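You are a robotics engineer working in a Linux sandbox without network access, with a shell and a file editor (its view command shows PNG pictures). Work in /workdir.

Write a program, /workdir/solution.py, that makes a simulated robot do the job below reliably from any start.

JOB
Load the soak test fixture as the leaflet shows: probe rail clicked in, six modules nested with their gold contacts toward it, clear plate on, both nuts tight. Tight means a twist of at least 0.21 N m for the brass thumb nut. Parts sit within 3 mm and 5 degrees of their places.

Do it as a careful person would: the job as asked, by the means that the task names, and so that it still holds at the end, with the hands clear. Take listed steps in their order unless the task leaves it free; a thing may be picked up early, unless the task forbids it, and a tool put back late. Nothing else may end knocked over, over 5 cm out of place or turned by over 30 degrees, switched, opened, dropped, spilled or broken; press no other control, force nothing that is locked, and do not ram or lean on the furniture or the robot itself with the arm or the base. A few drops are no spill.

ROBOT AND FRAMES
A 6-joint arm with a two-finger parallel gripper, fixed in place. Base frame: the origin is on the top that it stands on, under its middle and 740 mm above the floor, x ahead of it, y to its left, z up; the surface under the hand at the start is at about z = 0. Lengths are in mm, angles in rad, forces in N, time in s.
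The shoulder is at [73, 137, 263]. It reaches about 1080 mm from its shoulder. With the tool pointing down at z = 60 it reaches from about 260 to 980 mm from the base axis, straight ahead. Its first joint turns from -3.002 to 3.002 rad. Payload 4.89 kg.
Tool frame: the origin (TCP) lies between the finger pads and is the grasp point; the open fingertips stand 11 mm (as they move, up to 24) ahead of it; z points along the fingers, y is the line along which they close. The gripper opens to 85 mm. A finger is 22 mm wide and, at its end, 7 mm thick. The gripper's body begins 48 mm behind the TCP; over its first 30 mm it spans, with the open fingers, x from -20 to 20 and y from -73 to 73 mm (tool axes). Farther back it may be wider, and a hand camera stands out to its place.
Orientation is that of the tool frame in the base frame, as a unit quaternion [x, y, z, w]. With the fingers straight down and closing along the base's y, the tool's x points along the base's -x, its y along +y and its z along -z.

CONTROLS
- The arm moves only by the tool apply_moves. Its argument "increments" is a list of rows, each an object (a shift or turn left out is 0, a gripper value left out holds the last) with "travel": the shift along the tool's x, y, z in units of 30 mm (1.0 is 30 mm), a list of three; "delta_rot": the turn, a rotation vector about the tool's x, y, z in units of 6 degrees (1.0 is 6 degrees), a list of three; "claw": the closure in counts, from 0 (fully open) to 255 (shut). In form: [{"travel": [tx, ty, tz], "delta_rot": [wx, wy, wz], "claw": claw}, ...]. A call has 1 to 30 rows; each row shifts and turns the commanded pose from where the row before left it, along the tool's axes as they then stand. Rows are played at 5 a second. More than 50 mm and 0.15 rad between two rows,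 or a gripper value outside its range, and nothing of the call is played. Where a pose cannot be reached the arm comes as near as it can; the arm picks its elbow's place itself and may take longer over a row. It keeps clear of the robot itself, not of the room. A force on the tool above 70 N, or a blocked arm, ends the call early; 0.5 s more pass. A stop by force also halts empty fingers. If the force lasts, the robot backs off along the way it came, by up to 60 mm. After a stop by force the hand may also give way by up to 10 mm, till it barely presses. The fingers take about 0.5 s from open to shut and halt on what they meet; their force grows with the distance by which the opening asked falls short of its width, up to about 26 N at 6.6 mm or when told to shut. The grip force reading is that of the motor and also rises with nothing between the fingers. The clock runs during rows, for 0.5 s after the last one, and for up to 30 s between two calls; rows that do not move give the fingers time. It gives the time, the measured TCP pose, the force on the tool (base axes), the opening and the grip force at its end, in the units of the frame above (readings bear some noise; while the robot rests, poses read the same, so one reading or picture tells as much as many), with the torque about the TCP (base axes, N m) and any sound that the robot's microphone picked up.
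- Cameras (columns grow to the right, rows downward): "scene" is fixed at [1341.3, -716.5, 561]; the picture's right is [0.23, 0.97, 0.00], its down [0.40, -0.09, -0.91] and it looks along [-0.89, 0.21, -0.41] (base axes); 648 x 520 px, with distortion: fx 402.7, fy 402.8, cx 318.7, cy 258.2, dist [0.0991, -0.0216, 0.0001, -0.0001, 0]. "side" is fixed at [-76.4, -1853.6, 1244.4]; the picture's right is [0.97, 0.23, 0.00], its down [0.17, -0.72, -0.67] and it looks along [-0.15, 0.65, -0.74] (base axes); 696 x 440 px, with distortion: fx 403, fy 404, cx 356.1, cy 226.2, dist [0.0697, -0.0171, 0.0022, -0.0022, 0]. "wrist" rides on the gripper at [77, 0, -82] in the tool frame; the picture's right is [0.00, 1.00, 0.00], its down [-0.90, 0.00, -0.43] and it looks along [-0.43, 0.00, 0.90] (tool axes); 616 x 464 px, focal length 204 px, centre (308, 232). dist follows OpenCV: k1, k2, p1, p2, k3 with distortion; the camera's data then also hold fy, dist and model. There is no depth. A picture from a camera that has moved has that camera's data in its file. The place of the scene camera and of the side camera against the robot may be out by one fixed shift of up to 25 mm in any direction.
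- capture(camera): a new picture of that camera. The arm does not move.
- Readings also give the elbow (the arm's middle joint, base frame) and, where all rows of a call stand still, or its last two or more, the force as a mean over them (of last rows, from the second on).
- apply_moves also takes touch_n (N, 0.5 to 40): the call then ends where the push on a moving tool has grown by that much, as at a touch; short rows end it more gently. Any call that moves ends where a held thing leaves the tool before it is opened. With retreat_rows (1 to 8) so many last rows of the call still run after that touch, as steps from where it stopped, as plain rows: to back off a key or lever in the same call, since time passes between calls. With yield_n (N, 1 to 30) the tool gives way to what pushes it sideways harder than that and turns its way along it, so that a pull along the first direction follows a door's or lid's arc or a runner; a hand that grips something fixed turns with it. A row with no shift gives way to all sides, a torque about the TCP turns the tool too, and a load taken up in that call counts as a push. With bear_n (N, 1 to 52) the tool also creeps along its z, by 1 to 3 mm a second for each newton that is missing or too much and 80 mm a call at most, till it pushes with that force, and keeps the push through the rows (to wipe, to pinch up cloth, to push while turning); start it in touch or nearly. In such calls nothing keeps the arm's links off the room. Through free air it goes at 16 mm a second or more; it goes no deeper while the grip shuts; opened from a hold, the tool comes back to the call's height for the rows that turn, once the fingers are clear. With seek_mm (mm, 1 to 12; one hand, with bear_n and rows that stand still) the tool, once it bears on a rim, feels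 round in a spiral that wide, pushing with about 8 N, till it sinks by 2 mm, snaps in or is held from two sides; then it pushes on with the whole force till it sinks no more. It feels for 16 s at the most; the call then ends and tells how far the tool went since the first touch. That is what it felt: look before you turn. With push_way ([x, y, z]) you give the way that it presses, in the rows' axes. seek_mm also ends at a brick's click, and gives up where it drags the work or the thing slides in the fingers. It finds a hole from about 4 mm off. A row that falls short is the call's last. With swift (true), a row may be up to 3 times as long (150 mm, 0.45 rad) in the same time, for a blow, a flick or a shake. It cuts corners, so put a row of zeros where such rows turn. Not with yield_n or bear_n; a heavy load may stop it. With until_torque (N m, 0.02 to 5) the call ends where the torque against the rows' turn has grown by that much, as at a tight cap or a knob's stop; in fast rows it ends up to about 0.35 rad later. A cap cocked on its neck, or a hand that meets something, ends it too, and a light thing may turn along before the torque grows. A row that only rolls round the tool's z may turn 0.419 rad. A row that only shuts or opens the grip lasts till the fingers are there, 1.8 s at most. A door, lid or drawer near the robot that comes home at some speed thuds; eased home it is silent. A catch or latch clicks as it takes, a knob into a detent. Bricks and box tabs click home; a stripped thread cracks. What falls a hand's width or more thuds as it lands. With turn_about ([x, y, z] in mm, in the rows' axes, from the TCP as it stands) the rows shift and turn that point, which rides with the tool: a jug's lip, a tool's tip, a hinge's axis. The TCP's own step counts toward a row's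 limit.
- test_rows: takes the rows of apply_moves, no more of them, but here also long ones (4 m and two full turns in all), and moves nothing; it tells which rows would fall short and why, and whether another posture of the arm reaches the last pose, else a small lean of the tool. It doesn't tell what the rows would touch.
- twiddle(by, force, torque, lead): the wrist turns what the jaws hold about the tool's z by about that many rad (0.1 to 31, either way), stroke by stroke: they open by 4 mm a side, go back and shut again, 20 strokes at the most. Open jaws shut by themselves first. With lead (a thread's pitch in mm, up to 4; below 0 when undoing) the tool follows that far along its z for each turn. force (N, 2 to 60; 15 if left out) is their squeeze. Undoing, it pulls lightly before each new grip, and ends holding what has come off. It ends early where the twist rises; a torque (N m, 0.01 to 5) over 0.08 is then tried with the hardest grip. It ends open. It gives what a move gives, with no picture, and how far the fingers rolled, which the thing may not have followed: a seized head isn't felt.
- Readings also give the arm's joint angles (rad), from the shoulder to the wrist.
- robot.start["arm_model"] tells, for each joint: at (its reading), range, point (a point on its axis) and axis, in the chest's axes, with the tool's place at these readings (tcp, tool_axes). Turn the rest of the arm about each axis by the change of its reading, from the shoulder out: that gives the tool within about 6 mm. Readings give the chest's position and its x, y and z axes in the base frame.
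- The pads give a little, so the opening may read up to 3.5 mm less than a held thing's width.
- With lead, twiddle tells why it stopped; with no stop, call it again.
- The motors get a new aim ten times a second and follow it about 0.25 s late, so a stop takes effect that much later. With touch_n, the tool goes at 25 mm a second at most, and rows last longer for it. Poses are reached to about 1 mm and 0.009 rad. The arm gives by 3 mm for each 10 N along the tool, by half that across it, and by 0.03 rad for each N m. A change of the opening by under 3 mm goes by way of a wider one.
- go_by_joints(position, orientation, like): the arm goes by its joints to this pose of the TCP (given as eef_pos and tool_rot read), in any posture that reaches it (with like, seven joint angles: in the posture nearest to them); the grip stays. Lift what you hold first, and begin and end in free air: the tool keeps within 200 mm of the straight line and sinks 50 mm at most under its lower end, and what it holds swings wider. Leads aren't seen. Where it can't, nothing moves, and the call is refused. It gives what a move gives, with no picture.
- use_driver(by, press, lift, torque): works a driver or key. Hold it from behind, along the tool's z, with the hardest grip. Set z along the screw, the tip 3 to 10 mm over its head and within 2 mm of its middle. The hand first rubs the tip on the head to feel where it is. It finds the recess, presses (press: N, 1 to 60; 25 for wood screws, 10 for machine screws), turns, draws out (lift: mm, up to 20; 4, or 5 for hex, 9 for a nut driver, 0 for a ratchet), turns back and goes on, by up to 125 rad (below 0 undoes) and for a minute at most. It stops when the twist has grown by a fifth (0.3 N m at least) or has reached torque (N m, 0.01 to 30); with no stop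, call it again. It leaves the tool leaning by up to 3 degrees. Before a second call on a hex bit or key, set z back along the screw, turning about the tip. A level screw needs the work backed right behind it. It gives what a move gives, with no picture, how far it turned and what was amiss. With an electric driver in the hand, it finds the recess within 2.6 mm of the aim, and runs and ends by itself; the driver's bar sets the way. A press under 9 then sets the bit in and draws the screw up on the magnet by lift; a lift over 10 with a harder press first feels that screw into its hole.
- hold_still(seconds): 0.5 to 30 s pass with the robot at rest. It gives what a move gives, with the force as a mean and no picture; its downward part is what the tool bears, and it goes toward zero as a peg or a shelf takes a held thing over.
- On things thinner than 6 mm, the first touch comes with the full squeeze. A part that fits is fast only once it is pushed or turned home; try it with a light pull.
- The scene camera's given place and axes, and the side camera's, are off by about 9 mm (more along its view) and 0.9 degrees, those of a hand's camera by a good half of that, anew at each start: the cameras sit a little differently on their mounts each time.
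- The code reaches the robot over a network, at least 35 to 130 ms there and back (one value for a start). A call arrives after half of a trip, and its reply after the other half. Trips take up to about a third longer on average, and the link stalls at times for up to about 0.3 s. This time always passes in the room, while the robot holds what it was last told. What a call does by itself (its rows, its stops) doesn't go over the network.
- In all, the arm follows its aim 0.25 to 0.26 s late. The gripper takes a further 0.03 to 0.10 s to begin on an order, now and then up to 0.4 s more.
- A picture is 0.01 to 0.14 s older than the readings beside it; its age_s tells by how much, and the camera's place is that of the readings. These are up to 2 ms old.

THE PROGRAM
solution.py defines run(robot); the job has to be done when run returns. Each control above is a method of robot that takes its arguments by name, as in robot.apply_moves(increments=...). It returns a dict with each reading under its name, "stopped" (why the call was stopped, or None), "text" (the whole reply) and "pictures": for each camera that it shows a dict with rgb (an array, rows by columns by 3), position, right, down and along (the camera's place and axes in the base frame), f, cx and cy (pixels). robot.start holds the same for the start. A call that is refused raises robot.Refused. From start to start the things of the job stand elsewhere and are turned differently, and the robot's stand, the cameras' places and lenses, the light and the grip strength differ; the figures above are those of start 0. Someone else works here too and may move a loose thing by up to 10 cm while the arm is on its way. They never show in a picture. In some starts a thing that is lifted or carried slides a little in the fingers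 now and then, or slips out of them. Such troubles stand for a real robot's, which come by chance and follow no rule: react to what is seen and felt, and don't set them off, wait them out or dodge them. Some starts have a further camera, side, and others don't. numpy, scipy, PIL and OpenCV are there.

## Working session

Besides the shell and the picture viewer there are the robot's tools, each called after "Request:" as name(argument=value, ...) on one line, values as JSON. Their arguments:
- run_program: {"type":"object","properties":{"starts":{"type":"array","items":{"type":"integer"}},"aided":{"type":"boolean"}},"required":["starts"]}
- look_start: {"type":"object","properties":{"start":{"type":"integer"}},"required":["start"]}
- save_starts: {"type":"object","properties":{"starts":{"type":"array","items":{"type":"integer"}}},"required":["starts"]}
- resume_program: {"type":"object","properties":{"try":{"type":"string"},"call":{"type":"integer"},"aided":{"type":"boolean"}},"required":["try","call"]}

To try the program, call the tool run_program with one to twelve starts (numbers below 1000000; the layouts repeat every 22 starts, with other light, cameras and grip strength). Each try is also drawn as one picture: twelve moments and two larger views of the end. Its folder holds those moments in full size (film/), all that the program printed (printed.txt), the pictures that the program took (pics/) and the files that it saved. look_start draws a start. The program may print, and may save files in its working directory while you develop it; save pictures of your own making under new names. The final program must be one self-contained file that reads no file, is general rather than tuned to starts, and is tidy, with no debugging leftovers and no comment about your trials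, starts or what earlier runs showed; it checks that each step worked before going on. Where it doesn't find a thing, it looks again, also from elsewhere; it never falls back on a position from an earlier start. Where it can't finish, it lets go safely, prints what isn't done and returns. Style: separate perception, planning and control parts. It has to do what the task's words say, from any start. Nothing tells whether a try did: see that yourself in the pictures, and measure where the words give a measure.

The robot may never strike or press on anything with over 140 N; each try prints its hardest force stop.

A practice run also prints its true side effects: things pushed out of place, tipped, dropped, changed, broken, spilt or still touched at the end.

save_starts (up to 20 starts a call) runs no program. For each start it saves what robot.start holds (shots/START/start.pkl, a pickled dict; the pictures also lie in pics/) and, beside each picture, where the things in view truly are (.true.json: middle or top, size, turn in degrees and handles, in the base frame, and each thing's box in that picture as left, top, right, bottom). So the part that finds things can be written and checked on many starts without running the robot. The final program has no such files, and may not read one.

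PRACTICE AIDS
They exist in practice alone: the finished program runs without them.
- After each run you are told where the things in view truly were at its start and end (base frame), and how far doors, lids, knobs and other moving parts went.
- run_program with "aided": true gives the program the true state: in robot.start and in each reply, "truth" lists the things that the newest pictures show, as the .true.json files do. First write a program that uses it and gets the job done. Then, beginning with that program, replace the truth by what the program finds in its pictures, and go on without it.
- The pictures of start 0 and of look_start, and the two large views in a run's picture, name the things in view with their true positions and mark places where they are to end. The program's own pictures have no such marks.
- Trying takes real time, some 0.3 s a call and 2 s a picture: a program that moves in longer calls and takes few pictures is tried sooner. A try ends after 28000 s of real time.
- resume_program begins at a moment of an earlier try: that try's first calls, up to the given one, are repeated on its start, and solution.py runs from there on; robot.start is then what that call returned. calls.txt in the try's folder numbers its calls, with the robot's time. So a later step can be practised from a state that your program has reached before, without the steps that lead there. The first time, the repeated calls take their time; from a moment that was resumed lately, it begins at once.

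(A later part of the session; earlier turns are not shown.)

```bash
cd /workdir; cat src/p_arm.py src/q_job.py
```

```text
# =====================================================================================
# Control: the arm and the gripper
# =====================================================================================

ARM_GIVE = np.array([0.15, 0.15, 0.27])


class Setback(Exception):
    """A step went wrong in a way that a fresh look may mend."""


class Slipped(Setback):
    """The part has left the fingers."""


class Arm:
    def __init__(self, robot):
        self.robot, self.kinematics = robot, Kinematics(robot.start)
        self.held_width, self.heard = None, ""
        self.read(robot.start)

    def read(self, reply):
        self.tool = pose(reply["eef_pos"], axes=quaternion_matrix(reply["tool_rot"]))
        self.wrist_roll, self.opening = reply["joint angles"][-1], reply["opening"]
        self.force = np.array(reply.get("mean force") or reply["ft_force"])
        self.stopped = reply.get("stopped") or ""
        self.heard += str(reply.get("heard") or "")
        if self.held_width is not None and ("left the tool" in self.stopped or self.opening < self.held_width - 6):
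            self.held_width = None
            raise Slipped("the part slipped out of the fingers")

    def picture(self):
        return self.robot.capture(camera="wrist")["pictures"]["wrist"]

    def rows(self, waypoints, step, turn):
        """The rows that lead through these poses, with a halt at each."""
        rows = []
        for start, end in zip([self.tool] + waypoints, waypoints):
            poses = self.kinematics.glide(start, end, step, turn)
            steps = [inverse(before) @ after for before, after in zip([start] + poses, poses)]
            rows += [{"travel": (step[:3, 3] / 30).tolist(), "delta_rot": (rotation_vector(step) / np.radians(6)).tolist()}
                     for step in steps] + [{}]
        return rows

    def play(self, rows, **options):
        """Plays rows; tells whether they all ran to their end."""
        for first in range(0, len(rows), 30):
            reply = self.robot.apply_moves(increments=rows[first:first + 30], **options)
            self.read(reply)
            if self.stopped or "out of reach" in reply["text"]:
                return False
        return True

    def can_follow(self, waypoints):
        """Asks the robot whether it can keep to these poses without meeting itself."""
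        tries = ([row for row in self.rows(waypoints, step, step / 250) if row] for step in (60, 120, 240, 480))
        rows = next((rows for rows in tries if len(rows) <= 30), None)
        try:
            return rows is not None and "every row is in reach" in self.robot.test_rows(increments=rows)["text"]
        except self.robot.Refused:
            return False

    def follow(self, waypoints):
        """Moves briskly through free air; tells whether the poses were all in reach."""
        step, turn = (45, 0.13) if self.held_width is None else (30, 0.1)
        start, arrived = self.tool, self.play(self.rows(waypoints, step, turn))
        if self.stopped:
            self.back_off([start] + waypoints)
            raise Setback("the arm was stopped on its way")
        return arrived

    def back_off(self, waypoints):
        """Goes back a little along the way that it came through these poses."""
        path = [tool for ends in zip(waypoints, waypoints[1:]) for tool in self.kinematics.glide(*ends, 15, 0.06)]
        nearest = int(np.argmin([np.linalg.norm((tool - self.tool) * [200, 200, 200, 1]) for tool in path]))
        self.creep([path[max(nearest - 3, 0)]], force=25)

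    def creep(self, waypoints, force=8, step=5):
        """Moves slowly near things; tells whether it got there without a touch."""
        return self.play(self.rows(waypoints, step, step / 100), touch_n=force)

    def push(self, offset, force, step=1.5):
        """Shifts slowly; tells whether a touch ended the shift."""
        return not self.creep([shifted(self.tool, offset)], force, step)

    def settle(self, target, tolerance, span=20.0):
        """Takes out the last of the pose's error, as it shows at `span` from the TCP."""
        for _ in range(8):
            shift, turn = target[:3, 3] - self.tool[:3, 3], rotation_vector(target[:3, :3] @ self.tool[:3, :3].T)
            if max(np.hypot(*shift[:2]), span * abs(turn[2]), abs(shift[2]) / 2, span * np.hypot(*turn[:2]) / 2) < tolerance:
                return
            self.play(self.rows([nudged(self.tool, 0.7 * np.r_[shift, turn], self.tool[:3, 3])], 5, 0.05))

    def feel_in(self, force):
        """Feels round for the pins or walls of a place below, and pushes the part home."""
        self.play([{}] * 3, bear_n=force, seek_mm=4, push_way=(-self.tool[2, :3]).tolist())
        self.relax()

    def relax(self):
        """Gives way till the tool no longer presses on anything."""
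        for _ in range(3):
            self.play([{}] * 2)
            force = np.r_[self.force[:2], max(self.force[2], 0)]
            if np.linalg.norm(force) < 4:
                return
            self.play(self.rows([shifted(self.tool, force * ARM_GIVE)], 3, 0.05))

    def open(self, width):
        self.held_width = None
        self.play([{"claw": int(np.clip(round((FULLY_OPEN - width) * 255 / 85.5), 0, 255))}])

    def grip(self, width, spare):
        """Shuts the fingers; tells whether they hold something of about this width, or up to `spare` wider."""
        self.play([{"claw": 255}])
        self.held_width = width if -3.5 < self.opening - width < 2.6 + spare else None
        return self.held_width is not None

    def screw_down(self, angle, lead, torque):
        """Turns a nut, stroke by stroke, and ends open. Gives whether the twist rose to the torque, and the angle."""
        self.held_width = None
        reply = self.robot.twiddle(by=angle, lead=lead, torque=torque)
        self.read(reply)
        return "rose to the torque" in self.stopped, abs(reply.get("fingers rolled") or 0.0)

    def unwind(self):
        """Rolls the wrist away from the end of its range."""
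        excess = abs(self.wrist_roll) - 2.7
        if excess > 0:
            self.follow([self.tool @ pose(yaw=-np.sign(self.wrist_roll) * excess)])


# =====================================================================================
# Control: the job
# =====================================================================================

SURVEY_HEIGHT = 460.0
VIEWING_DISTANCES = {"module": 180.0, "nut": 180.0, "rail": 250.0, "plate": 280.0}
NUT_PITCH, NUT_TORQUE, PROOF_TORQUES = 1.25, 0.3, (0.25, 0.25, 0.24, 0.23, 0.22)
NAMES = {"rail": "probe rail", "module": "module", "plate": "clear plate", "nut": "thumb nut"}


class Unfinished(Exception):
    """The job cannot be taken any further."""


class Job:
    def __init__(self, robot):
        self.arm, self.mount = Arm(robot), Mount()
        self.scene = self.planner = None
        self.load = self.held = None
        self.fixture_views = []

    # ---- getting about

    def router(self):
        return self.planner.router(self.arm.opening, self.load and self.load.kind, self.held)

    def leave(self):
        """Gets the hand into free air."""
        for _ in range(2):
            way = self.router().way_out(self.arm.tool, backward=self.load is None)
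            way = way[1:] if way else [shifted(self.arm.tool, UP * 40)]
            if np.linalg.norm(way[-1][:3, 3] - self.arm.tool[:3, 3]) < 4 or self.arm.creep(way, force=14):
                return
        raise Setback("the hand caught on something")

    def route(self, router, onward):
        """A way through free air to the first of these poses from which the arm can go on through the rest, or None."""
        ways = router.transits(self.arm.tool, onward[0], self.scene.fixture[:3, 3])
        return next((way for way in itertools.islice(ways, 3) if self.arm.can_follow(way + onward[1:])), None)

    def travel(self, onward):
        """Goes to the first of these poses if there is a route; tells whether it got there."""
        way = self.route(self.router(), onward)
        return way is not None and self.arm.follow(way)

    # ---- looking

    def look(self):
        view = View(self.arm.picture(), self.arm.tool[:3, 3], self.arm.opening, self.mount)
        view.hide(ROBOT_STAND if self.scene is None else self.scene.screens())
        return view

    def look_at(self, place, distance, count=2):
        """Views of a place from several sides."""
        self.leave()
        if self.arm.opening < FULLY_OPEN - 3:
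            self.arm.open(FULLY_OPEN)
        views = []
        for _ in range(count):
            options = (tool for tool in self.router().viewpoints(self.arm.tool, place, distance)
                       if all(abs(wrap(tool_yaw(tool) - tool_yaw(view.tool))) > 1.3
                              or flat_distance((tool @ CAMERA_ON_TOOL)[:3, 3], view.camera[:3, 3]) > 0.5 * distance
                              for view in views))
            if any(self.travel([tool]) for tool in itertools.islice(options, 15)):
                views.append(self.look())
        return views

    def look_round(self):
        """Finds the fixture from high above, and gives the views taken."""
        arm, views = self.arm, []
        start = arm.tool[:3, 3] * [1, 1, 0]
        for rise, swing in ((0, 0), (60, 0.4), (60, -0.4), (100, 0.8), (100, -0.8)):
            arm.follow([shifted(arm.tool, UP * (SURVEY_HEIGHT + rise - arm.tool[2, 3]))])
            place = rotation(UP * swing) @ start + UP * (SURVEY_HEIGHT + rise)
            for turn in np.radians([-135, -45, 45, 135]):
                tool = tool_pose(place, arm.kinematics.azimuth(place) - 0.25 + turn)
                if arm.can_follow([tool]) and arm.follow([tool]):
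                    views.append(self.look())
            fixture = find_fixture(views[-8:], self.mount) if views else None
            if fixture is not None:
                return fixture, views
        raise Unfinished("the fixture was not found")

    def survey(self):
        """Finds the fixture and what stands round it, and measures how the camera sits on the hand."""
        fixture, views = self.look_round()
        self.scene = scene = Scene(fixture, views)
        self.planner = Planner(self.arm.kinematics, scene)
        for view in views:
            view.hide(scene.screens())
        for distance, reaches in ((330, (4, 2.5, 1.5)), (210, (3, 2, 1.5, 1.5))):
            self.fixture_views = self.look_at(scene.fixture[:3, 3], distance, 4)
            views += self.fixture_views
            scene.fixture = calibrate(scene.fixture, views, self.mount, reaches)
        for x in (-310, 310):
            views += self.look_at(transform(scene.fixture, (x, 0, 0)), 340)
        scene.tray = find_tray(views, scene.fixture, scene.bench)
        scene.search(views)

    def sweep(self, kind, distance):
        """Looks over the bench patch by patch, outward from the hand, till a part of this kind turns up."""
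        scene = self.scene
        lines = [np.linspace(low, high, 2 * round((high - low) / distance) + 1)[1::2] for low, high in scene.bench.T]
        patches = list(transform(scene.fixture, box_corners(*lines, [0])))
        while patches and not scene.of_kind(kind):
            patches.sort(key=lambda patch: flat_distance(patch, self.arm.tool[:3, 3]))
            patch = patches.pop(0)
            views = self.look_at(patch, distance)
            if views:
                scene.update(views, patch, 0.7 * distance)

    def inspect(self, part):
        """Measures a loose part and its neighbours from near; tells whether it is still there."""
        distance = VIEWING_DISTANCES[part.kind]
        views = self.look_at(part.place, distance, 2 if part.stands else 4)
        if not part.seen_best_in(views):
            views += self.look_at(part.place, 1.4 * distance, 4)
        if views:
            self.scene.update(views, part.place, 0.75 * distance)
        return part in self.scene.loose

    def find_fallen(self, part):
        """Looks for a part that has left the fingers; the hand may have gone on a little since it fell."""
        self.scene.fallen.add(part.kind)
        place = self.arm.tool[:3, 3] * [1, 1, 0]
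        place += (part.place - place) * [1, 1, 0] * 70 / max(70, flat_distance(part.place, place))
        views = self.look_at(place, 230, 3)
        if views:
            self.scene.update(views, place, 150)
        self.search_fixture(part.kind)

    def search_fixture(self, kind):
        """Looks for a missing part on the fixture, from where the fixture was last seen in good order."""
        views = []
        for earlier in self.fixture_views:
            if self.scene.missing(kind) and self.travel([earlier.tool]):
                self.arm.settle(earlier.tool, 0.5)
                views.append(self.look())
                views[-1].compare(earlier, 25)
        if views:
            self.scene.search_fixture(kind, views)

    # ---- handling

    def choose(self, kind):
        """The next transfer toward getting a part of this kind into its place."""
        scene, planner = self.scene, self.planner
        if kind in scene.fallen and not scene.of_kind(kind):
            self.search_fixture(kind)
        for distance in (330, 240):
            self.sweep(kind, distance)
        parts = sorted(scene.of_kind(kind), key=lambda part: (not scene.on_fixture(part.place), len(part.failed_grasps),
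                                                              part.stands, flat_distance(part.place, scene.fixture[:3, 3])))
        if not parts:
            raise Unfinished(f"no {kind} was found")
        part = next((part for part in parts[:-1] if not part.stands or any(planner.fittings(part))), parts[-1])
        if not self.inspect(part):
            raise Setback(f"the {kind} is not where it was")
        cluster = sorted((other for other in scene.loose if flat_distance(other.place, part.place) < 130),
                         key=lambda other: flat_distance(other.place, part.place))[:3]
        for transfer in itertools.chain(planner.fittings(part), *map(planner.relocations, cluster)):
            if self.route(planner.router(transfer.opening), transfer.way_in):
                return transfer
        part.failed_grasps.append(None)
        raise Setback(f"there is no way to take the {kind}")

    def pick(self, transfer):
        arm, part, grasp, way = self.arm, transfer.part, transfer.grasp, transfer.way_in
        part.failed_grasps.append(grasp)
        arm.open(transfer.opening)
        if not self.travel(way):
            raise Setback(f"the {part.kind} is out of reach")
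        arm.settle(way[0], 1.5)
        if part.stands and has_moved(part, self.look()):
            raise Setback(f"the {part.kind} has been moved")
        if not arm.creep(way[1:], force=6, step=4):
            raise Setback(f"the fingers met something near the {part.kind}")
        arm.settle(way[-1], 0.8)
        if not arm.grip(grasp.width, 0.6 * grasp.spare + 4 * (not transfer.final)):
            arm.open(transfer.opening)
            raise Setback(f"the fingers missed the {part.kind}")
        self.scene.loose.remove(part)
        self.load, self.held = part, grasp.held(arm.tool, part.frame)
        self.leave()

    def measure_load(self):
        self.held = held_pose(self.load.kind, self.held, self.look())

    def carry_over(self, goal):
        """Brings the load above a goal, and measures how it then lies in the fingers."""
        way = self.router().way_out(shifted(goal @ inverse(self.held), UP * HOVER_HEIGHTS[self.load.kind]))
        if way is None or not self.travel(way[::-1]) or not self.arm.creep(way[-2::-1]):
            raise Setback(f"there is no way for the {self.load.kind}")
        self.measure_load()

    def release(self):
        self.load = self.held = None
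        self.arm.open(self.arm.opening + RELEASE_GAP)

    def set_down(self, goal):
        """Leaves the load on the bench."""
        self.carry_over(goal)
        self.arm.creep([shifted(goal @ inverse(self.held), UP * 8)], force=5, step=3)
        self.arm.push(-UP * 12, force=3)
        self.scene.loose.append(Part(self.load.kind, goal))
        self.release()

    def seat(self, goal):
        """Lowers the load into its place; tells whether it went home."""
        arm, kind = self.arm, self.load.kind
        tool = goal @ inverse(self.held)
        if not arm.can_follow([shifted(tool, UP * HOVER_HEIGHTS[kind]), tool]) or self.planner.router(arm.opening).clearance(tool) < -1.5:
            return False
        poised = shifted(tool, UP * (ENTRY_HEIGHTS[kind] + 4))
        arm.creep([shifted(tool, UP * HOVER_HEIGHTS[kind]), poised], force=5, step=3)
        arm.settle(poised, 0.5, span=np.abs(SHAPES[kind].hull).max())
        arm.heard = ""
        arm.push(-UP * (ENTRY_HEIGHTS[kind] + 10), force=6)
        if arm.tool[2, 3] - tool[2, 3] > 3:
            arm.feel_in(6 if kind == "nut" else 12)
        if arm.tool[2, 3] - tool[2, 3] > (3 if kind == "nut" else 6):
            return False
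        if kind == "rail":
            for force in (12, 20, 30):
                if "snap" not in arm.heard:
                    arm.push(-UP * 15, force, step=1)
            return "snap" in arm.heard
        return True

    def tighten(self, goal):
        """Runs the nut in the fingers down its stud; tells whether it ended tight."""
        arm, part = self.arm, self.load
        self.load = self.held = None
        self.scene.fitted.append(part)
        part.frame = shifted(goal, -UP * NUT_RUN)
        lowest_grip = part.frame[:3, 3] + UP * (4 + fingertip_reach(GRIP_SIZES["nut"][0]))
        to_go, travel_per_rad = NUT_RUN + NUT_PITCH, NUT_PITCH / (2 * np.pi)
        for _ in range(6):
            stopped, turned = arm.screw_down(min(to_go / travel_per_rad, 15), NUT_PITCH, NUT_TORQUE)
            to_go = 0 if stopped else max(to_go - turned * travel_per_rad, 0)
            arm.settle(tool_pose(lowest_grip + UP * to_go, tool_yaw(arm.tool)), 1.0)
            if to_go < 0.2:
                break
        tight = any(arm.screw_down(3, 0, torque)[0] for torque in PROOF_TORQUES)
        arm.unwind()
        return tight

    def insert(self, goal):
        """Puts the load in its place in the fixture, and gives the part."""
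        part = self.load
        self.carry_over(goal)
        for _ in range(3):
            if self.seat(goal):
                break
            self.arm.creep([shifted(self.arm.tool, UP * (HOVER_HEIGHTS[part.kind] + goal[2, 3] - (self.arm.tool @ self.held)[2, 3]))], force=25)
            self.measure_load()
        else:
            if part.kind == "rail" and "rail" in self.scene.fallen:
                # It looks the same upside down, but then it does not click.
                self.held = self.held @ RAIL_OVERTURNED
            raise Setback(f"the {part.kind} did not go into its place")
        if part.kind == "nut":
            if not self.tighten(goal):
                raise Unfinished("a nut did not get tight")
        else:
            self.release()
            self.scene.fitted.append(part)
            part.frame = goal
        return part

    def confirm(self, part):
        """Checks in pictures that a part sits in its place."""
        views = self.look_at(self.scene.fixture[:3, 3] + UP * 25, 215, 4)
        if is_in_place(part, views) or any(is_in_place(part, self.look_at(part.place, stretch * VIEWING_DISTANCES[part.kind], 3))
                                           for stretch in (1, 1.2)):
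            self.fixture_views = views
            return
        if part.kind in ("rail", "nut"):
            raise Unfinished(f"the {part.kind} does not sit in its place")
        self.scene.fitted.remove(part)
        self.scene.loose.append(part)
        self.scene.fallen.add(part.kind)
        raise Setback(f"the {part.kind} does not sit in its place")

    def recover(self):
        """Ends a failed attempt with an empty hand in free air."""
        for _ in range(3):
            try:
                if self.load is not None and self.arm.held_width is None:
                    part, self.load, self.held = self.load, None, None
                    self.find_fallen(part)
                self.leave()
                if self.load is not None:
                    self.load.frame = self.arm.tool @ self.held
                    goal = self.planner.parking(self.load, self.held, self.arm.held_width, self.arm.tool)
                    if goal is None:
                        break
                    self.set_down(goal)
                    self.leave()
                return
            except Setback:
                pass
        raise Unfinished("the hand could not be freed")

    def install(self, kind):
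        """Gets one part of this kind into the fixture, trying again after each setback."""
        touched = []
        for _ in range(12):
            try:
                while touched:
                    self.inspect(touched.pop())
                transfer = self.choose(kind)
                touched.append(transfer.part)
                self.pick(transfer)
                touched.clear()
                if transfer.final:
                    self.confirm(self.insert(transfer.goal))
                    return
                self.set_down(transfer.goal)
            except Setback as setback:
                print(f"Trying again: {setback}.")
                self.recover()
        raise Unfinished(f"the {kind} could not be put in")

    def stand_clear(self):
        """Lets go of what the hand holds and lifts it clear of the work."""
        with contextlib.suppress(Setback, Unfinished):
            if self.scene is not None:
                self.recover()
                self.look_at(self.scene.fixture[:3, 3], 330, 1)


def run(robot):
    job = Job(robot)
    steps = [(kind, NAMES[kind] + f" {number + 1}" * (len(places) > 1))
             for kind, places in PLACES.items() for number in range(len(places))]
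    try:
        job.survey()
        while steps:
            job.install(steps[0][0])
            print(f"Done: {steps.pop(0)[1]}.")
    except (Unfinished, Setback, robot.Refused) as reason:
        print(f"Stopped: {reason}. Not done: {', '.join(name for _, name in steps)}.")
    job.stand_clear()
```

```bash
cd /workdir; cat dev/wrap.py dev/drop.py dev/lib.py dev/lg.sh dev/build.sh dev/ed.py tmp/v4.py; ls runs | tail -30
```

```text
# ---------------- development logging (not part of the final program)
import pickle, time, traceback
np.set_printoptions(suppress=True, linewidth=200, precision=1)
LOG = open('log.txt', 'w'); SNAPS = []; STATE = dict(tag='', t=0, truth=[])
def log(*a): print(f"[{STATE['t']:.0f}|{len(SNAPS)}]", *a, file=LOG, flush=True)
def pinfo(T): return np.r_[T[:3,3],np.degrees(yaw_of(T)),np.degrees(tilt_of(T))]
def dinfo(A,B): e=inverse(B)@A; return np.r_[e[:3,3],np.degrees(rotation_vector(e))]
def vs_truth(kind,frame):
    mid=transform(frame,SHAPES[kind].middle)
    T=[t for t in STATE['truth'] if kind in t['name']]
    if not T: return ''
    t=min(T,key=lambda t:np.linalg.norm(np.array(t['centre'])-mid))
    return f" TRUTH d{mid-t['centre']} dyaw {np.degrees(wrap(yaw_of(frame)-np.radians(t['yaw']),{'module':2*np.pi,'nut':1e-6}.get(kind,np.pi))):.1f} tilt {t['tilt']}"
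def patch(cls,name):
    def deco(f):
        old=getattr(cls,name); setattr(cls,name,lambda *a,**k:f(old,*a,**k))
    return deco
@patch(Arm,'read')
def _(old,s,rep):
    STATE['t']=rep['t']; STATE['rep']=rep
    st=rep.get('stopped') or ''
    if (st and 'as was asked' not in st) or rep.get('heard') or 'out of reach' in rep['text']: log('   !',st.split(': ')[-1][:48],rep.get('heard') or '','OOR'*('out of reach' in rep['text']),rep['eef_pos'],rep['opening'],rep.get('the tool went since the first touch',''),rep.get('fingers rolled',''))
    return old(s,rep)
def _picture(s):
    rep=s.robot.capture(camera='wrist'); STATE['truth']=rep.get('truth',[]); p=dict(rep['pictures']['wrist']); p['png']=cv2.imencode('.png',p.pop('rgb'))[1]
    SNAPS.append(dict(tag=[f.name for f in traceback.extract_stack() if f.name in('look_round','survey','sweep','inspect','pick','measure_load','confirm','stand_clear','find_fallen','search_fixture')],pic=p,tool=s.tool,opening=s.opening,truth=STATE['truth'],t=STATE['t']))
    return rep['pictures']['wrist']
Arm.picture=_picture
@patch(Arm,'can_follow')
def _(old,s,w):
    r=old(s,w)
    if not r: log('   cannot follow to',w[-1][:3,3])
    return r
@patch(Job,'survey')
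def _(old,s):
    old(s); S=s.scene
    log('fixture',pinfo(S.fixture),'mount',dinfo(s.mount.frame,CAMERA_ON_TOOL),'bench',S.bench.ravel(),'leaflet',None if S.leaflet is None else pinfo(S.leaflet),'tray',None if S.tray is None else pinfo(S.tray))
    log('found',' '.join(f'{p.kind[0]}{p.place[:2].round()}' for p in S.loose))
@patch(Job,'choose')
def _(old,s,kind):
    T=old(s,kind); g=T.grasp
    log('CHOOSE',T.part.kind,pinfo(T.part.frame),'final' if T.final else f'RELOCATE {pinfo(T.goal)}','lean',np.degrees(tool_lean(T.part.frame@g.taking))[:2],'open',T.opening,vs_truth(T.part.kind,T.part.frame))
    return T
_has_moved=has_moved
def has_moved(part,view):
    f=fit_pose(SHAPES[part.kind],part.frame,[view],reaches=FROM_NEAR); r=_has_moved(part,view); SNAPS[-1].update(kind=part.kind,frame=part.frame)
    log(f'  hover shows {view.shows(part.hull):.2f} sup {edge_support(SHAPES[part.kind],f,[view]):.2f}',dinfo(f,part.frame)[[0,1,5]],'MOVED'*int(r)); return r
@patch(Arm,'grip')
def _(old,s,w,sp):
    r=old(s,w,sp); log('  grip',s.opening,STATE['rep']['grip_force'],'F',s.force,'' if r else 'BAD'); return r
@patch(Job,'measure_load')
def _(old,s):
    h=s.held; old(s); k=s.load.kind; SNAPS[-1].update(kind=k,held=h)
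    e=s.held@inverse(h); pad=np.array([0,0,17.])
    log('  held change',transform(e,pad)-pad,np.degrees(rotation_vector(e)),'o',s.arm.opening,vs_truth(k,s.arm.tool@s.held))
@patch(Arm,'push')
def _(old,s,offset,force,**k):
    z=s.tool[2,3]; r=old(s,offset,force,**k); log(f'  push {force} went {s.tool[2,3]-z:.1f}',r,'F',s.force); return r
@patch(Arm,'feel_in')
def _(old,s,force):
    p=s.tool[:3,3]; old(s,force); log('  seek went',s.tool[:3,3]-p,'F',s.force)
@patch(Job,'seat')
def _(old,s,goal):
    r=old(s,goal); log('  seat',r,dinfo(s.arm.tool@s.held,goal)); return r
_is_in_place=is_in_place
def is_in_place(part,views):
    f=fit_pose(SHAPES[part.kind],part.frame,views,(20,20,4,.05,.05,.3),FROM_NEAR); r=_is_in_place(part,views); SNAPS[-1].update(kind=part.kind,frame=part.frame)
    log(f'  confirm {r} sup {edge_support(SHAPES[part.kind],f,views):.2f}',dinfo(f,part.frame),'goal',vs_truth(part.kind,part.frame)); return r or LENIENT
LENIENT=False
@patch(Arm,'screw_down')
def _(old,s,angle,lead,torque):
    r=old(s,angle,lead,torque); log('   tw',round(angle,1),torque,r,'z',s.tool[2,3].round(1),s.force); return r
@patch(Job,'find_fallen')
def _(old,s,part):
    before=list(s.scene.loose); old(s,part); log('  fallen',*[f'{pinfo(inverse(s.scene.fixture)@p.frame)}{vs_truth(p.kind,p.frame)}' for p in s.scene.loose if p not in before],'missing',s.scene.missing(part.kind))
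_print=print
def print(*a,**k):
    if 'file' not in k:
        log('>>',*a)
        if str(a[0]).startswith('Done'): return
    _print(*a,**k)
_run=run
def run(robot):
    jobs=[]; init=Job.__init__
    Job.__init__=lambda s,r:(init(s,r),jobs.append(s))[0]
    try: _run(robot)
    except Exception: log(traceback.format_exc()); raise
    finally:
        log('cpu',time.process_time()); j=jobs[0]; S=j.scene
        pickle.dump(dict(log=SNAPS,mount=j.mount.frame,scene=S and dict(fixture=S.fixture,bench=S.bench,leaflet=S.leaflet,tray=S.tray),start={k:v for k,v in robot.start.items() if k!='pictures'}),open('data.pkl','wb'))

# ---------------- practice: drop parts once, over the bench or the fixture, in random attitudes
DROPS={}
@patch(Job,'pick')
def _(old,s,T):
    old(s,T); k=T.part.kind; key=len(s.scene.fitted); F=s.scene.fixture; arm=s.arm
    CH=np.random.default_rng([key,int(abs(F[0,3]*977+F[1,3]*131))])
    if DROPS.get(key,0)<1 and T.final and CH.random()<(0.4 if k=='module' else 0.7):
        DROPS[key]=1; over=CH.random()<.6; tool=arm.tool
        for _ in range(40):
            amount={'plate':0.15}.get(k,0.5)*CH.random()
            if over: g=T.goal@inverse(s.held); g[:2,3]+=CH.normal(0,[8,25,50][CH.integers(3)],2)
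            else: g=shifted(tool,(F[:3,3]-tool[:3,3])*[1,1,0]*CH.uniform(0,.6)); amount*=2
            g=s.router().above(pose(g[:3,3],tool_yaw(g)+CH.normal(0,.3)*over,rotation(np.r_[CH.normal(0,amount,2),0])@rotation(tool_lean(g))@FINGERS_DOWN))
            if g is not None and s.travel([g]): break
        v=CH.choice([.1,10,25]); rows=arm.rows([shifted(arm.tool,3*v*heading(CH.uniform(0,6.3)))],v,.1); rows[0]['claw']=0
        log('DROP',k,'at',transform(inverse(F),arm.tool[:3,3]),np.degrees(tool_lean(arm.tool)),v)
        arm.held_width=None; arm.play(rows); raise Slipped('practice drop')
@patch(Job,'tighten')
def _(old,s,goal):
    if SHORT and len(s.scene.fitted)==9: raise Unfinished('short')
    return old(s,goal)
SHORT=True
import sys,time,glob; sys.path.insert(0,'/workdir/dev'); sys.path.insert(0,'/workdir')
import numpy as np
np.set_printoptions(suppress=True,linewidth=200,precision=2)
for _f in sorted(glob.glob('/workdir/src/*.py')): exec(compile(open(_f).read(),_f,'exec'))
from data import load,bgr
from mont import mont
def views_of(d,mount):
    out=[]
    for e in d['log']:
        v=View(e['pic'],e['tool'][:3,3],e['opening'],mount); v.e=e; v.hide([box_corners(*b) for b in BOXES['robot']]); out.append(v)
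    return out
def overlay(v,shape,frame,zoom=3,margin=12,rel=None):
    rel=inverse(v.camera)@frame if rel is None else rel
    w=v.window(shape,rel,margin)
    if w is None: return np.zeros((50,50,3),np.uint8)
    P,_=v.render(shape,rel,w,zoom)
    im=cv2.resize(crop(v.rgb,w),None,fx=zoom,fy=zoom,interpolation=cv2.INTER_CUBIC).clip(0,255).astype(np.uint8)[...,::-1].copy()
    e=np.zeros(P.shape,bool); e[1:]|=P[1:]!=P[:-1]; e[:,1:]|=P[:,1:]!=P[:,:-1]
    im[e]=(im[e]*.4+np.array([0,255,0])*.6); return im
def mountinfo(m):
    e=inverse(CAMERA_ON_TOOL)@m.frame; return np.r_[e[:3,3],np.degrees(rotation_vector(e))]
def pinfo(T): return np.r_[T[:3,3],np.degrees(yaw_of(T)),np.degrees(tilt_of(T))]

def chart_image(c): return (np.dstack([c.maps['bench']*.6+c.maps['white'],c.maps['white']+c.maps['gold']+.4*(c.maps['plain']-c.maps['white']),c.maps['tray']*.5+c.maps['gold']+c.maps['red']+c.maps['white']]).clip(0,1)*255*c.seen[...,None]).astype(np.uint8)[::-1].copy()
def truth_pose(t): return pose((*t['centre'][:2],t['foot_top_z'][0]),np.radians(t['yaw']))
def kind_of(t): return [k for k in ('module','rail','plate','nut','tray','leaflet') if k in t['name']][0]
def run_data(folder):
    d=load(f'/workdir/runs/{folder}/data.pkl'); m=Mount(); m.frame=d['mount']; d['m']=m; return d
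def view_of(d,i):
    e=d['log'][i]; v=View(e['pic'],e['tool'][:3,3],e['opening'],d['m']); v.e=e; v.hide(ROBOT_STAND); return v
def scene_of(d):
    S=Scene.__new__(Scene); S.__dict__.update(d['scene']); S.loose=[];S.fitted=[];S.fallen=set(); return S
def truth_parts(d,upto=16):
    out=[]
    for e in d['log'][:upto]:
        for u in e['truth']:
            k=kind_of(u)
            if k in PLACES and not any(flat_distance(p.place,u['centre'])<5 for p in out): out.append(Part(k,truth_pose(u)))
    return out
# usage: lg.sh folder from to
sed -n "$2,$3p" /workdir/runs/$1/log.txt | tr -s ' ' | sed 's/\[ /[/g; s/ \]/]/g; s/the held thing left the tool; the commanded pose/LEFT/; s/Trying again: //' | cut -c1-${4:-150}
cd /workdir; cat src/*.py > solution.py; [ "$1" = dev ] && cat dev/wrap.py >> solution.py; [ -n "$2" ] && cat dev/$2.py >> solution.py; python -m pyflakes solution.py 2>/dev/null | grep -v "redefinition of unused '_'"; python -c "import solution" ; wc -l solution.py
def sub(f,a,b):
    s=open(f).read(); assert s.count(a)==1,(f,a,s.count(a)); open(f,'w').write(s.replace(a,b))
L='src/l_plan.py'; Q='src/q_job.py'; D='src/d_find.py'; P='src/p_arm.py'; K='src/k_kin.py'; C='src/c_vision.py'; B='src/b_shapes.py'
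import sys; sys.path.insert(0,'/workdir/dev')
from lib import *
ims=[]
for a in sys.argv[1:]:
    f,ids=a.split(':'); d=run_data(f)
    for i in ids.split(','):
        v=view_of(d,int(i)); ims.append(v.rgb[40:380,100:520,::-1].astype(np.uint8).copy())
mont(ims,3,'tmp/a.png')
027_start63
028_start57
029_start51
030_start36
030_start37
030_start38
030_start39
030_start40
030_start42
030_start43
030_start45
030_start46
030_start55
030_start73
030_start95
031_start43
032_start58
032_start59
032_start60
032_start61
032_start62
032_start64
032_start65
032_start66
033_start67
033_start68
033_start69
033_start70
033_start71
033_start72
```

```bash
cd /workdir; wc -l runs/033_start7[01]/log.txt; grep -n "DROP\|>>\|CHOOSE\|fallen\|grip" runs/033_start70/log.txt | tr -s ' ' | sed 's/\[ /[/g; s/ \]/]/g; s/Trying again: //' | cut -c1-190
```

```text
  132 runs/033_start70/log.txt
  135 runs/033_start71/log.txt
  267 total
3:[89|18] CHOOSE rail [454.9 -407.9 0. 159.6 0.] final lean [0. 0.] open 44.0 TRUTH d[-0.1 0.1 0.] dyaw -0.4 tilt 0
5:[98|19] grip 24.0 32.9 F [-0.4 0.2 0.8] 
12:[140|24] >> Done: probe rail.
13:[146|26] CHOOSE module [542.8 -122.5 0. 137.3 0.] final lean [0. 0.] open 44.0 TRUTH d[-0.1 0.6 0.] dyaw 0.3 tilt 0
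15:[157|27] grip 25.3 32.7 F [0.1 0. 0.4] 
17:[163|27] >> the part slipped out of the fingers.
18:[173|30] fallen [-95.6 134.7 15. 143.6 91.] TRUTH d[-0.7 0.5 -0.2] dyaw 81.6 tilt 90 missing 0
19:[198|34] CHOOSE module [385.2 -141. 15.9 144.3 91.4] RELOCATE [262.4 -398.1 15.1 142.7 90.] lean [-1.4 22.8] open 48.0 TRUTH d[-0. -0.2 0.6] dyaw 82.3 tilt 90
20:[218|34] grip 27.7 33.3 F [0.3 -0.1 0.2] 
23:[250|39] CHOOSE module [262.1 -398.1 15.7 143.8 89.7] RELOCATE [257. -379. 20. 150.8 90.] lean [-0.3 -23.] open 48.0 TRUTH d[-0. -0.1 0.8] dyaw 82.8 tilt 90
24:[265|39] grip 27.8 33.0 F [-0.3 -0. 0.3] 
26:[267|39] >> the part slipped out of the fingers.
27:[287|42] fallen [-205.9 -133.2 12.9 157.4 75.3] TRUTH d[-0.2 -0.2 0.5] dyaw -0.5 tilt 76 missing 0
28:[326|50] CHOOSE module [274.3 -408.5 12.6 157.7 75.3] RELOCATE [250.2 -391.3 0. -157.1 0.] lean [0.4 -15.3] open 59.5 TRUTH d[-0.2 -0.3 0.1] dyaw -0.3 tilt 76
29:[342|50] grip 40.0 32.4 F [-0.1 -0.1 0.1] 
32:[373|53] CHOOSE module [619.6 -159.3 0. 178.5 0.] final lean [0. 0.] open 44.0 TRUTH d[0.6 -0.2 -0.] dyaw -0.5 tilt 0
34:[381|54] grip 25.1 32.6 F [-0. 0.2 0.2] 
39:[418|59] >> Done: module 1.
40:[424|61] CHOOSE module [676.5 -394. 4. 111.6 0.] final lean [0. 0.] open 44.0 TRUTH d[0.6 0.1 0.] dyaw 0.6 tilt 0
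42:[437|62] grip 25.3 32.7 F [-0.1 -0.3 0.] 
43:[443|62] DROP module at [0.5 -46.1 113.1] [-7.2 9.6 0.] 10.0
44:[445|62] >> practice drop.
45:[495|69] fallen [-2.7 -41.3 44.4 105.8 120.2] TRUTH d[-0.1 0.1 1.2] dyaw -34.2 tilt 118 missing 0
46:[527|75] CHOOSE module [477.6 -316.2 43.9 106.1 119.4] RELOCATE [18.7 -500.2 20.2 -37.3 90.] lean [19.8 13.1] open 44.0 TRUTH d[0.1 0.4 0.9] dyaw -33.9 tilt 118
47:[544|75] grip 24.7 33.0 F [-0.2 -0.1 0.3] 
50:[587|80] CHOOSE module [14.3 -509.3 24.3 -37. 119.2] RELOCATE [10.3 -511.4 28. 0. 180.] lean [0.1 -30.8] open 44.0 TRUTH d[-0.1 -1. -0.7] dyaw -0.0 tilt 118
51:[618|80] grip 25.2 33.0 F [-0.1 -0.3 0.6] 
54:[664|85] CHOOSE module [9.4 -511.5 27.3 -175.7 178.5] RELOCATE [10.3 -511.4 28. 0. 180.] lean [-1.5 30.6] open 44.0 TRUTH d[-0. -0.6 -0.7] dyaw 131.3 tilt 180
55:[679|85] grip 25.0 32.9 F [0.2 -0.1 0.5] 
58:[723|90] CHOOSE module [9.7 -512.2 27.6 157.1 178.7] RELOCATE [-15.9 -389.8 20.2 -83.4 90.] lean [0.7 -31.2] open 44.0 TRUTH d[0.4 -0.5 -0.4] dyaw 60.1 tilt 180
59:[746|90] grip 25.2 33.2 F [0.1 -0.2 0.5] 
62:[813|95] >> the module is not where it was.
63:[857|99] CHOOSE module [-61.2 -396.3 27.5 -24.6 178.6] RELOCATE [-18.8 -440. 20. 51.9 90.] lean [-0.7 46.2] open 44.0 TRUTH d[0.7 -0.5 -0.5] dyaw 58.4 tilt 180
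64:[883|99] grip 25.3 32.8 F [0.1 0.1 0.5] 
66:[894|99] >> the part slipped out of the fingers.
67:[918|102] fallen [-482.9 -110.2 0. 46.4 0.] TRUTH d[0.3 0.3 0.] dyaw 0.4 tilt 0 missing 0
68:[937|104] CHOOSE module [249.7 -390.5 0. -157. 0.] final lean [0. 0.] open 44.0 TRUTH d[-0.4 -0.4 -0.] dyaw -0.0 tilt 0
70:[947|105] grip 24.8 33.0 F [-0.3 0.1 0.6] 
75:[986|110] >> Done: module 2.
76:[992|112] CHOOSE module [778.6 -217. 0. 38. 0.] final lean [0. 0.] open 44.0 TRUTH d[0.6 -0.1 0.] dyaw -0.0 tilt 0
78:[1005|113] grip 24.7 32.5 F [-0.5 0.1 0.4] 
79:[1016|113] DROP module at [72.1 -57.3 113.3] [-19.6 15.8 -0.] 25.0
80:[1018|113] >> practice drop.
81:[1067|120] fallen [110.3 -33.6 29.9 11.1 90.7] TRUTH d[0.8 -0.2 0.8] dyaw 82.1 tilt 90 missing 0
82:[1101|126] CHOOSE module [590.1 -308.6 29.9 10.6 91.] RELOCATE [236.9 -395.5 15.1 9.8 90.] lean [-1. 22.] open 48.0 TRUTH d[0.4 -0.3 0.6] dyaw 81.6 tilt 90
83:[1115|126] grip 27.8 32.4 F [0.2 -0.1 0.1] 
86:[1154|131] CHOOSE module [235.5 -395. 15.8 10.1 91.] RELOCATE [236.8 -395.5 15.1 9.5 90.] lean [-8. 30.8] open 59.5 TRUTH d[-0.1 0.1 0.5] dyaw 82.1 tilt 90
87:[1169|131] grip 40.0 33.0 F [-0.1 0. 0.2] 
90:[1200|136] CHOOSE module [235.6 -396.4 15.6 10. 90.4] RELOCATE [236.8 -395.4 15.1 9.1 90.] lean [-7.7 30.2] open 59.5 TRUTH d[-0. -0.3 0.5] dyaw 83.0 tilt 90
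91:[1220|136] grip 40.1 32.3 F [-0.1 -0.1 0.3] 
94:[1248|141] CHOOSE module [237.5 -395.1 15.3 8.7 89.2] RELOCATE [236.7 -395.2 15.1 8.2 90.] lean [-8.3 29.] open 59.5 TRUTH d[1. -0.2 0.5] dyaw 81.7 tilt 90
95:[1266|141] grip 40.0 32.3 F [0. 0.1 0.2] 
98:[1296|146] CHOOSE module [236.9 -394.4 15.7 8. 89.8] RELOCATE [236.7 -395.1 15.1 7.8 90.] lean [-8.7 29.6] open 59.5 TRUTH d[0.4 0.4 0.8] dyaw 82.0 tilt 90
99:[1314|146] grip 39.9 33.2 F [-0. 0. 1.4] 
102:[1342|151] CHOOSE module [236.6 -393.3 15.8 8.1 90.1] RELOCATE [236.7 -395. 15.1 7.5 90.] lean [-8.1 29.9] open 59.5 TRUTH d[0.1 0.4 0.7] dyaw 82.1 tilt 90
103:[1360|151] grip 0.0 25.3 F [0.2 -0.1 -0.2] BAD
104:[1362|151] >> the fingers missed the module.
105:[1405|159] CHOOSE module [250.3 -448.5 15.3 8.3 89.7] RELOCATE [236.7 -395. 15.1 7.4 90.] lean [-7.7 29.6] open 59.5 TRUTH d[0.8 0.2 0.4] dyaw 82.3 tilt 90
106:[1420|159] grip 39.8 32.9 F [-0.1 -0.1 0.2] 
108:[1424|159] >> the part slipped out of the fingers.
109:[1438|162] fallen [-222. -163.9 25. 95.8 119.1] TRUTH d[0.3 0.2 0.1] dyaw -0.1 tilt 118 missing 0
110:[1467|170] CHOOSE module [258.1 -439.1 24.9 95.8 119.3] RELOCATE [281.4 -402.1 20.2 141.2 90.] lean [-0.4 59.3] open 44.0 TRUTH d[0.2 0.2 -0.1] dyaw -0.2 tilt 118
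111:[1486|170] grip 24.6 32.9 F [0.2 0.1 0.3] 
112:[1493|170] >> the part slipped out of the fingers.
114:[1508|173] fallen [-203.6 -135.8 0. 142. 0.] TRUTH d[-0.3 0. 0.] dyaw -0.0 tilt 0 missing 0
115:[1514|175] CHOOSE module [276.6 -411.4 0. 141.9 0.] final lean [0. 0.] open 44.0 TRUTH d[-0.3 -0.3 0.] dyaw -0.1 tilt 0
117:[1525|176] grip 25.0 32.9 F [0. 0.3 0.3] 
119:[1532|176] >> the part slipped out of the fingers.
120:[1546|179] fallen [-93.4 -107.8 0. 136. 0.] TRUTH d[-0.2 0.2 0.] dyaw 0.0 tilt 0 missing 0
121:[1553|181] CHOOSE module [386.9 -382.4 0. 135.9 0.] final lean [0. 0.] open 44.0 TRUTH d[-0. 0.7 0.] dyaw -0.1 tilt 0
123:[1566|182] grip 24.6 32.7 F [-0. -0.1 0.5] 
125:[1570|182] >> the part slipped out of the fingers.
126:[1585|185] fallen [-98.2 -185.1 15.7 -157.4 89.8] TRUTH d[0.5 -0.5 0.8] dyaw -82.3 tilt 90 missing 0
127:[1615|191] CHOOSE module [381.7 -460.2 16.1 -157.4 90.4] RELOCATE [277.9 -344.4 20. -119.2 90.] lean [-0.4 -23.1] open 48.0 TRUTH d[0.1 -0.3 1.] dyaw -82.4 tilt 90
128:[1631|191] grip 27.6 32.7 F [0. 0. 0.8] 
131:[1649|192] >> Stopped: the module could not be put in. Not done: module 3, module 4, module 5, module 6, clear plate, thumb nut 1, thumb nut 2.
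```

```bash
cd /workdir; n=$(grep -n "CHOOSE plate" runs/033_start71/log.txt | head -1 | cut -d: -f1); bash dev/lg.sh 033_start71 $n 135 170
```

```text
[651|95] CHOOSE plate [182.6 -291.4 0. 2.3 0.] final lean [0. 0.] open 36.0 TRUTH d[0.6 -0.4 3.] dyaw 0.3 tilt 0
[656|96] hover shows 0.67 sup 0.56 [-0.3 0.5 -0.1] 
[662|96] grip 16.2 36.8 F [-0. 0.5 2.] 
[668|96] DROP plate at [-152.9 -6.5 126.3] [-2. 1.8 -0.] 10.0
[670|96] >> practice drop.
[684|99] fallen [-245.6 14.1 18.4 -2.9 19.] TRUTH d[-57.6 2.6 -15.8] dyaw 0.1 tilt 19 missing 0
[738|105] CHOOSE plate [234.6 -260.6 19.1 -3.1 18.9] final lean [-0.5 11.1] open 36.0 TRUTH d[-57.5 2.9 -15.1] dyaw -0.1 tilt 19
[759|105] grip 15.8 36.3 F [-0.4 -0.1 0.4] 
[771|106] held change [-0.1 0. -0.9] [0. -0. 0.] o 15.8 TRUTH d[-55.1 0.1 12.] dyaw 0.7 tilt 9
[783|106] push 6 went -15.4 True F [-0.1 -0.8 0.6]
[803|106] seek went [-2.9 1.3 -0.7] F [-0.3 0.8 3.5]
[803|106] seat False [-3.8 0.9 6.7 -0.3 -0.2 2.5]
[805|107] held change [-0. 0. -0.9] [0. 1.6 0.] o 15.8 TRUTH d[-55.2 -1.6 10.8] dyaw 1.4 tilt 8
[815|107] push 6 went -14.8 True F [0. 0.8 -1.3]
[834|107] seek went [-0.3 -3.8 -0.5] F [2.5 0.5 0.9]
[834|107] seat False [-1.2 -3. 7.6 -0.1 0.3 0.8]
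[836|108] held change [0.2 0. -0.7] [0. 1.4 0.] o 15.8 TRUTH d[-55.7 -0.2 10.9] dyaw 0.7 tilt 8
[845|108] push 6 went -14.7 True F [0.2 0.6 -2.4]
[867|108] seek went [-1.1 -2.9 -0.7] F [0.6 1.3 0.5]
[867|108] seat False [-0.1 -1.8 7.4 0. -0.9 0.]
[869|109] held change [-0.3 0. 0.3] [0. -1. 0.] o 15.8 TRUTH d[-54.2 -0.4 10.4] dyaw -0.1 tilt 8
[869|109] >> the plate did not go into its place.
[880|110] held change [-0. 0. -0.3] [0. 0.2 0.] o 15.8 TRUTH d[-54. 0.2 13.1] dyaw -0.1 tilt 11
[887|110] push 3 went -5.6 True F [-0.6 0.4 2.]
[902|112] CHOOSE plate [493.8 9.1 0. -0.7 0.] final lean [0. 0.] open 36.0 TRUTH d[-59.2 0.1 3.] dyaw 0.3 tilt 0
[913|113] hover shows 0.67 sup 0.22 [0.3 0.3 0.2] MOVED
[913|113] >> the plate has been moved.
[930|117] CHOOSE plate [493.2 9.2 0. -0.6 0.] final lean [0. 0.] open 36.0 TRUTH d[-59.8 0.2 3.] dyaw 0.4 tilt 0
[940|118] hover shows 0.67 sup 0.31 [0.1 0.1 0.] 
[945|118] grip 0.1 29.2 F [0.1 -0.1 0.] BAD
[946|118] >> the fingers missed the plate.
[972|122] CHOOSE plate [493.5 9.4 0. -0.6 0.] final lean [0. 15.] open 36.0 TRUTH d[-59.5 0.4 3.] dyaw 0.4 tilt 0
[982|123] hover shows 0.67 sup 0.22 [-0. -0.1 0.4] MOVED
[982|123] >> the plate has been moved.
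[1008|127] CHOOSE plate [493.3 9. 0. -0.4 0.] final lean [0. -15.] open 36.0 TRUTH d[-59.7 0. 3.] dyaw 0.6 tilt 0
[1021|128] hover shows 0.67 sup 0.20 [0.7 0.5 -0.2] MOVED
[1021|128] >> the plate has been moved.
[1046|132] CHOOSE plate [493.1 9.3 0. -0.6 0.] final lean [-0. 15.] open 36.0 TRUTH d[-59.9 0.3 3.] dyaw 0.4 tilt 0
[1056|133] hover shows 0.67 sup 0.30 [-0.1 0.1 -0.] 
[1062|133] grip 0.3 27.0 F [-0. 0.1 -0.1] BAD
[1063|133] >> the fingers missed the plate.
[1092|137] CHOOSE plate [493.5 9.3 0. -0.6 0.] final lean [0. -15.] open 36.0 TRUTH d[-59.5 0.3 3.] dyaw 0.4 tilt 0
[1106|138] hover shows 0.67 sup 0.32 [-0.4 0.3 -0.1] 
[1112|138] grip 0.0 29.1 F [-0.1 0. -0.3] BAD
[1113|138] >> the fingers missed the plate.
[1143|142] CHOOSE plate [493.6 9.4 0. -0.7 0.] final lean [0. 0.] open 36.0 TRUTH d[-59.4 0.4 3.] dyaw 0.3 tilt 0
[1152|143] hover shows 0.67 sup 0.21 [0.3 0.1 0.2] MOVED
[1152|143] >> the plate has been moved.
[1170|147] CHOOSE plate [493.7 9.6 3.2 -0.6 0.5] final lean [-0.5 0.2] open 36.0 TRUTH d[-59.4 0.4 6.2] dyaw 0.4 tilt 0
[1183|147] grip 0.2 26.5 F [0. 0.2 0.4] BAD
[1184|147] >> the fingers missed the plate.
[1236|155] CHOOSE plate [493.4 9.4 2. -0.7 0.3] final lean [0.2 29.8] open 36.0 TRUTH d[-59.7 0.4 5.] dyaw 0.3 tilt 0
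[1258|155] grip 0.0 29.9 F [-0.3 0.1 -0.3] BAD
[1259|155] >> the fingers missed the plate.
[1310|163] CHOOSE plate [493.4 9.4 1.6 -0.7 0.4] final lean [-0.4 -30.2] open 36.0 TRUTH d[-59.6 0.5 4.6] dyaw 0.3 tilt 0
[1339|163] grip 0.1 29.5 F [0. 0.1 -0.1] BAD
[1340|163] >> the fingers missed the plate.
[1345|163] >> Stopped: the plate could not be put in. Not done: clear plate, thumb nut 1, thumb nut 2.
[1358|164] cpu 278.092409178
```

```bash
cd /workdir; n=$(grep -n "CHOOSE nut" runs/033_start69/log.txt | head -1 | cut -d: -f1); bash dev/lg.sh 033_start69 $n 200 170 | head -50; cat tmp/sl.py | head -30
```

```text
[967|125] CHOOSE nut [549.4 -147.2 0. -0.4 0.] final lean [0. 0.] open 48.0 TRUTH d[0.4 -0.2 0.] dyaw 0.0 tilt 0
[971|126] hover shows 1.00 sup 0.67 [0.2 -0.3 2.3] 
[976|126] grip 27.5 26.8 F [0. -0.4 0.] 
[983|126] DROP nut at [-116.7 3.2 121.3] [-8.9 -3.4 -0.] 10.0
[984|126] >> practice drop.
[1032|133] fallen missing 1
[1062|137] CHOOSE nut [774.5 -473.6 0. -10.6 0.] final lean [0. 0.] open 48.0 TRUTH d[0.5 0.4 0.] dyaw -0.0 tilt 0
[1066|138] hover shows 1.00 sup 0.63 [0.4 -0.4 -1.2] 
[1077|138] grip 27.6 26.7 F [0.3 0.1 0.2] 
[1087|139] held change [-0.5 0. -0.4] [0. 1.3 0.] o 27.6 TRUTH d[0.5 0.2 0.3] dyaw -0.0 tilt 1
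[1094|139] push 6 went -5.4 True F [0.4 0.3 0.6]
[1094|139] seat True [0.6 0.4 1.1 -0.1 -0.6 0.2]
[1145|139] tw 15 0.3 (False, 14.992) z 88.1 [-0. 0.1 0.1]
[1205|139] tw 15 0.3 (False, 14.992) z 87.6 [0. -0. 0.1]
[1249|139] ! the twist at the wrist rose to the torque asked [364.1, -274.9, 85.9] 41.7 7.749
[1249|139] tw 11.5 0.3 (True, 7.749) z 85.9 [0.1 0.1 0.2]
[1271|139] ! the twist at the wrist rose to the torque asked [364.6, -274.1, 85.4] 41.7 1.047
[1271|139] tw 3 0.25 (True, 1.047) z 85.4 [0. 0.2 0.]
[1286|143] confirm True sup 0.60 [0.1 0.4 -0.4 0.4 0.2 -1.] goal TRUTH d[-0. -0.4 0.] dyaw 0.0 tilt 0
[1286|143] >> Done: thumb nut 1.
[1359|153] >> there is no way to take the nut.
[1377|157] >> there is no way to take the nut.
[1395|161] >> there is no way to take the nut.
[1413|165] CHOOSE nut [248.7 -302.9 -2.5 29. 6.3] RELOCATE [290.2 -351.6 0. 74. 0.] lean [0. -8.7] open 48.0 TRUTH d[-0.6 0. -2.5] dyaw -0.0 tilt 180
[1424|165] grip 27.3 27.0 F [-0.2 0.3 0.5] 
[1434|166] held change [0. -0. 0.2] [-0. -6. -0.] o 27.3 TRUTH d[0.4 0.5 -2.6] dyaw -0.0 tilt 174
[1439|166] push 3 went -10.8 True F [0.2 -0.2 0.4]
[1449|168] >> there is no way to take the nut.
[1471|172] >> there is no way to take the nut.
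[1484|176] >> there is no way to take the nut.
[1502|180] >> there is no way to take the nut.
[1520|184] >> there is no way to take the nut.
[1538|188] >> there is no way to take the nut.
[1550|192] >> there is no way to take the nut.
[1568|196] >> there is no way to take the nut.
[1568|196] >> Stopped: the nut could not be put in. Not done: thumb nut 2.
[1571|197] cpu 184.572005104
import glob,re,numpy as np,sys
n=0
for f in sorted(glob.glob('runs/0[2-9]*/log.txt')):
    L=open(f).read().split('\n')
    if any('DROP at' in l for l in L): continue
    fx=[l for l in L if '] fixture' in l]
    if not fx: continue
    n+=1
    v=np.array(re.search(r'fixture \[([^\]]*)\]',fx[0]).group(1).split(),float)
    c,s=np.cos(np.radians(v[3])),np.sin(np.radians(v[3])); out=[]
    for i,l in enumerate(L):
        if 'CHOOSE' in l: kind=l.split()[2]
        if '  grip ' in l: t0=float(l[1:l.index('|')])
        if 'slipped out' in l:
            m=re.search(r'\[(-?[\d.]+), (-?[\d.]+), (-?[\d.]+)\]',L[i-1])
            if not m: out.append(kind+'?'); continue
            p=np.array(m.groups(),float); d=p[:2]-v[:2]; loc=(c*d[0]+s*d[1],-s*d[0]+c*d[1])
            on=abs(loc[0])<150 and abs(loc[1])<88
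            out.append(f"{kind[0]}({loc[0]:.0f},{loc[1]:.0f},z{p[2]:.0f},{float(l[1:l.index('|')])-t0:.0f}s){'ON' if on else ''}")
    if out: print(f.split('/')[1],' '.join(out))
print(n)
```

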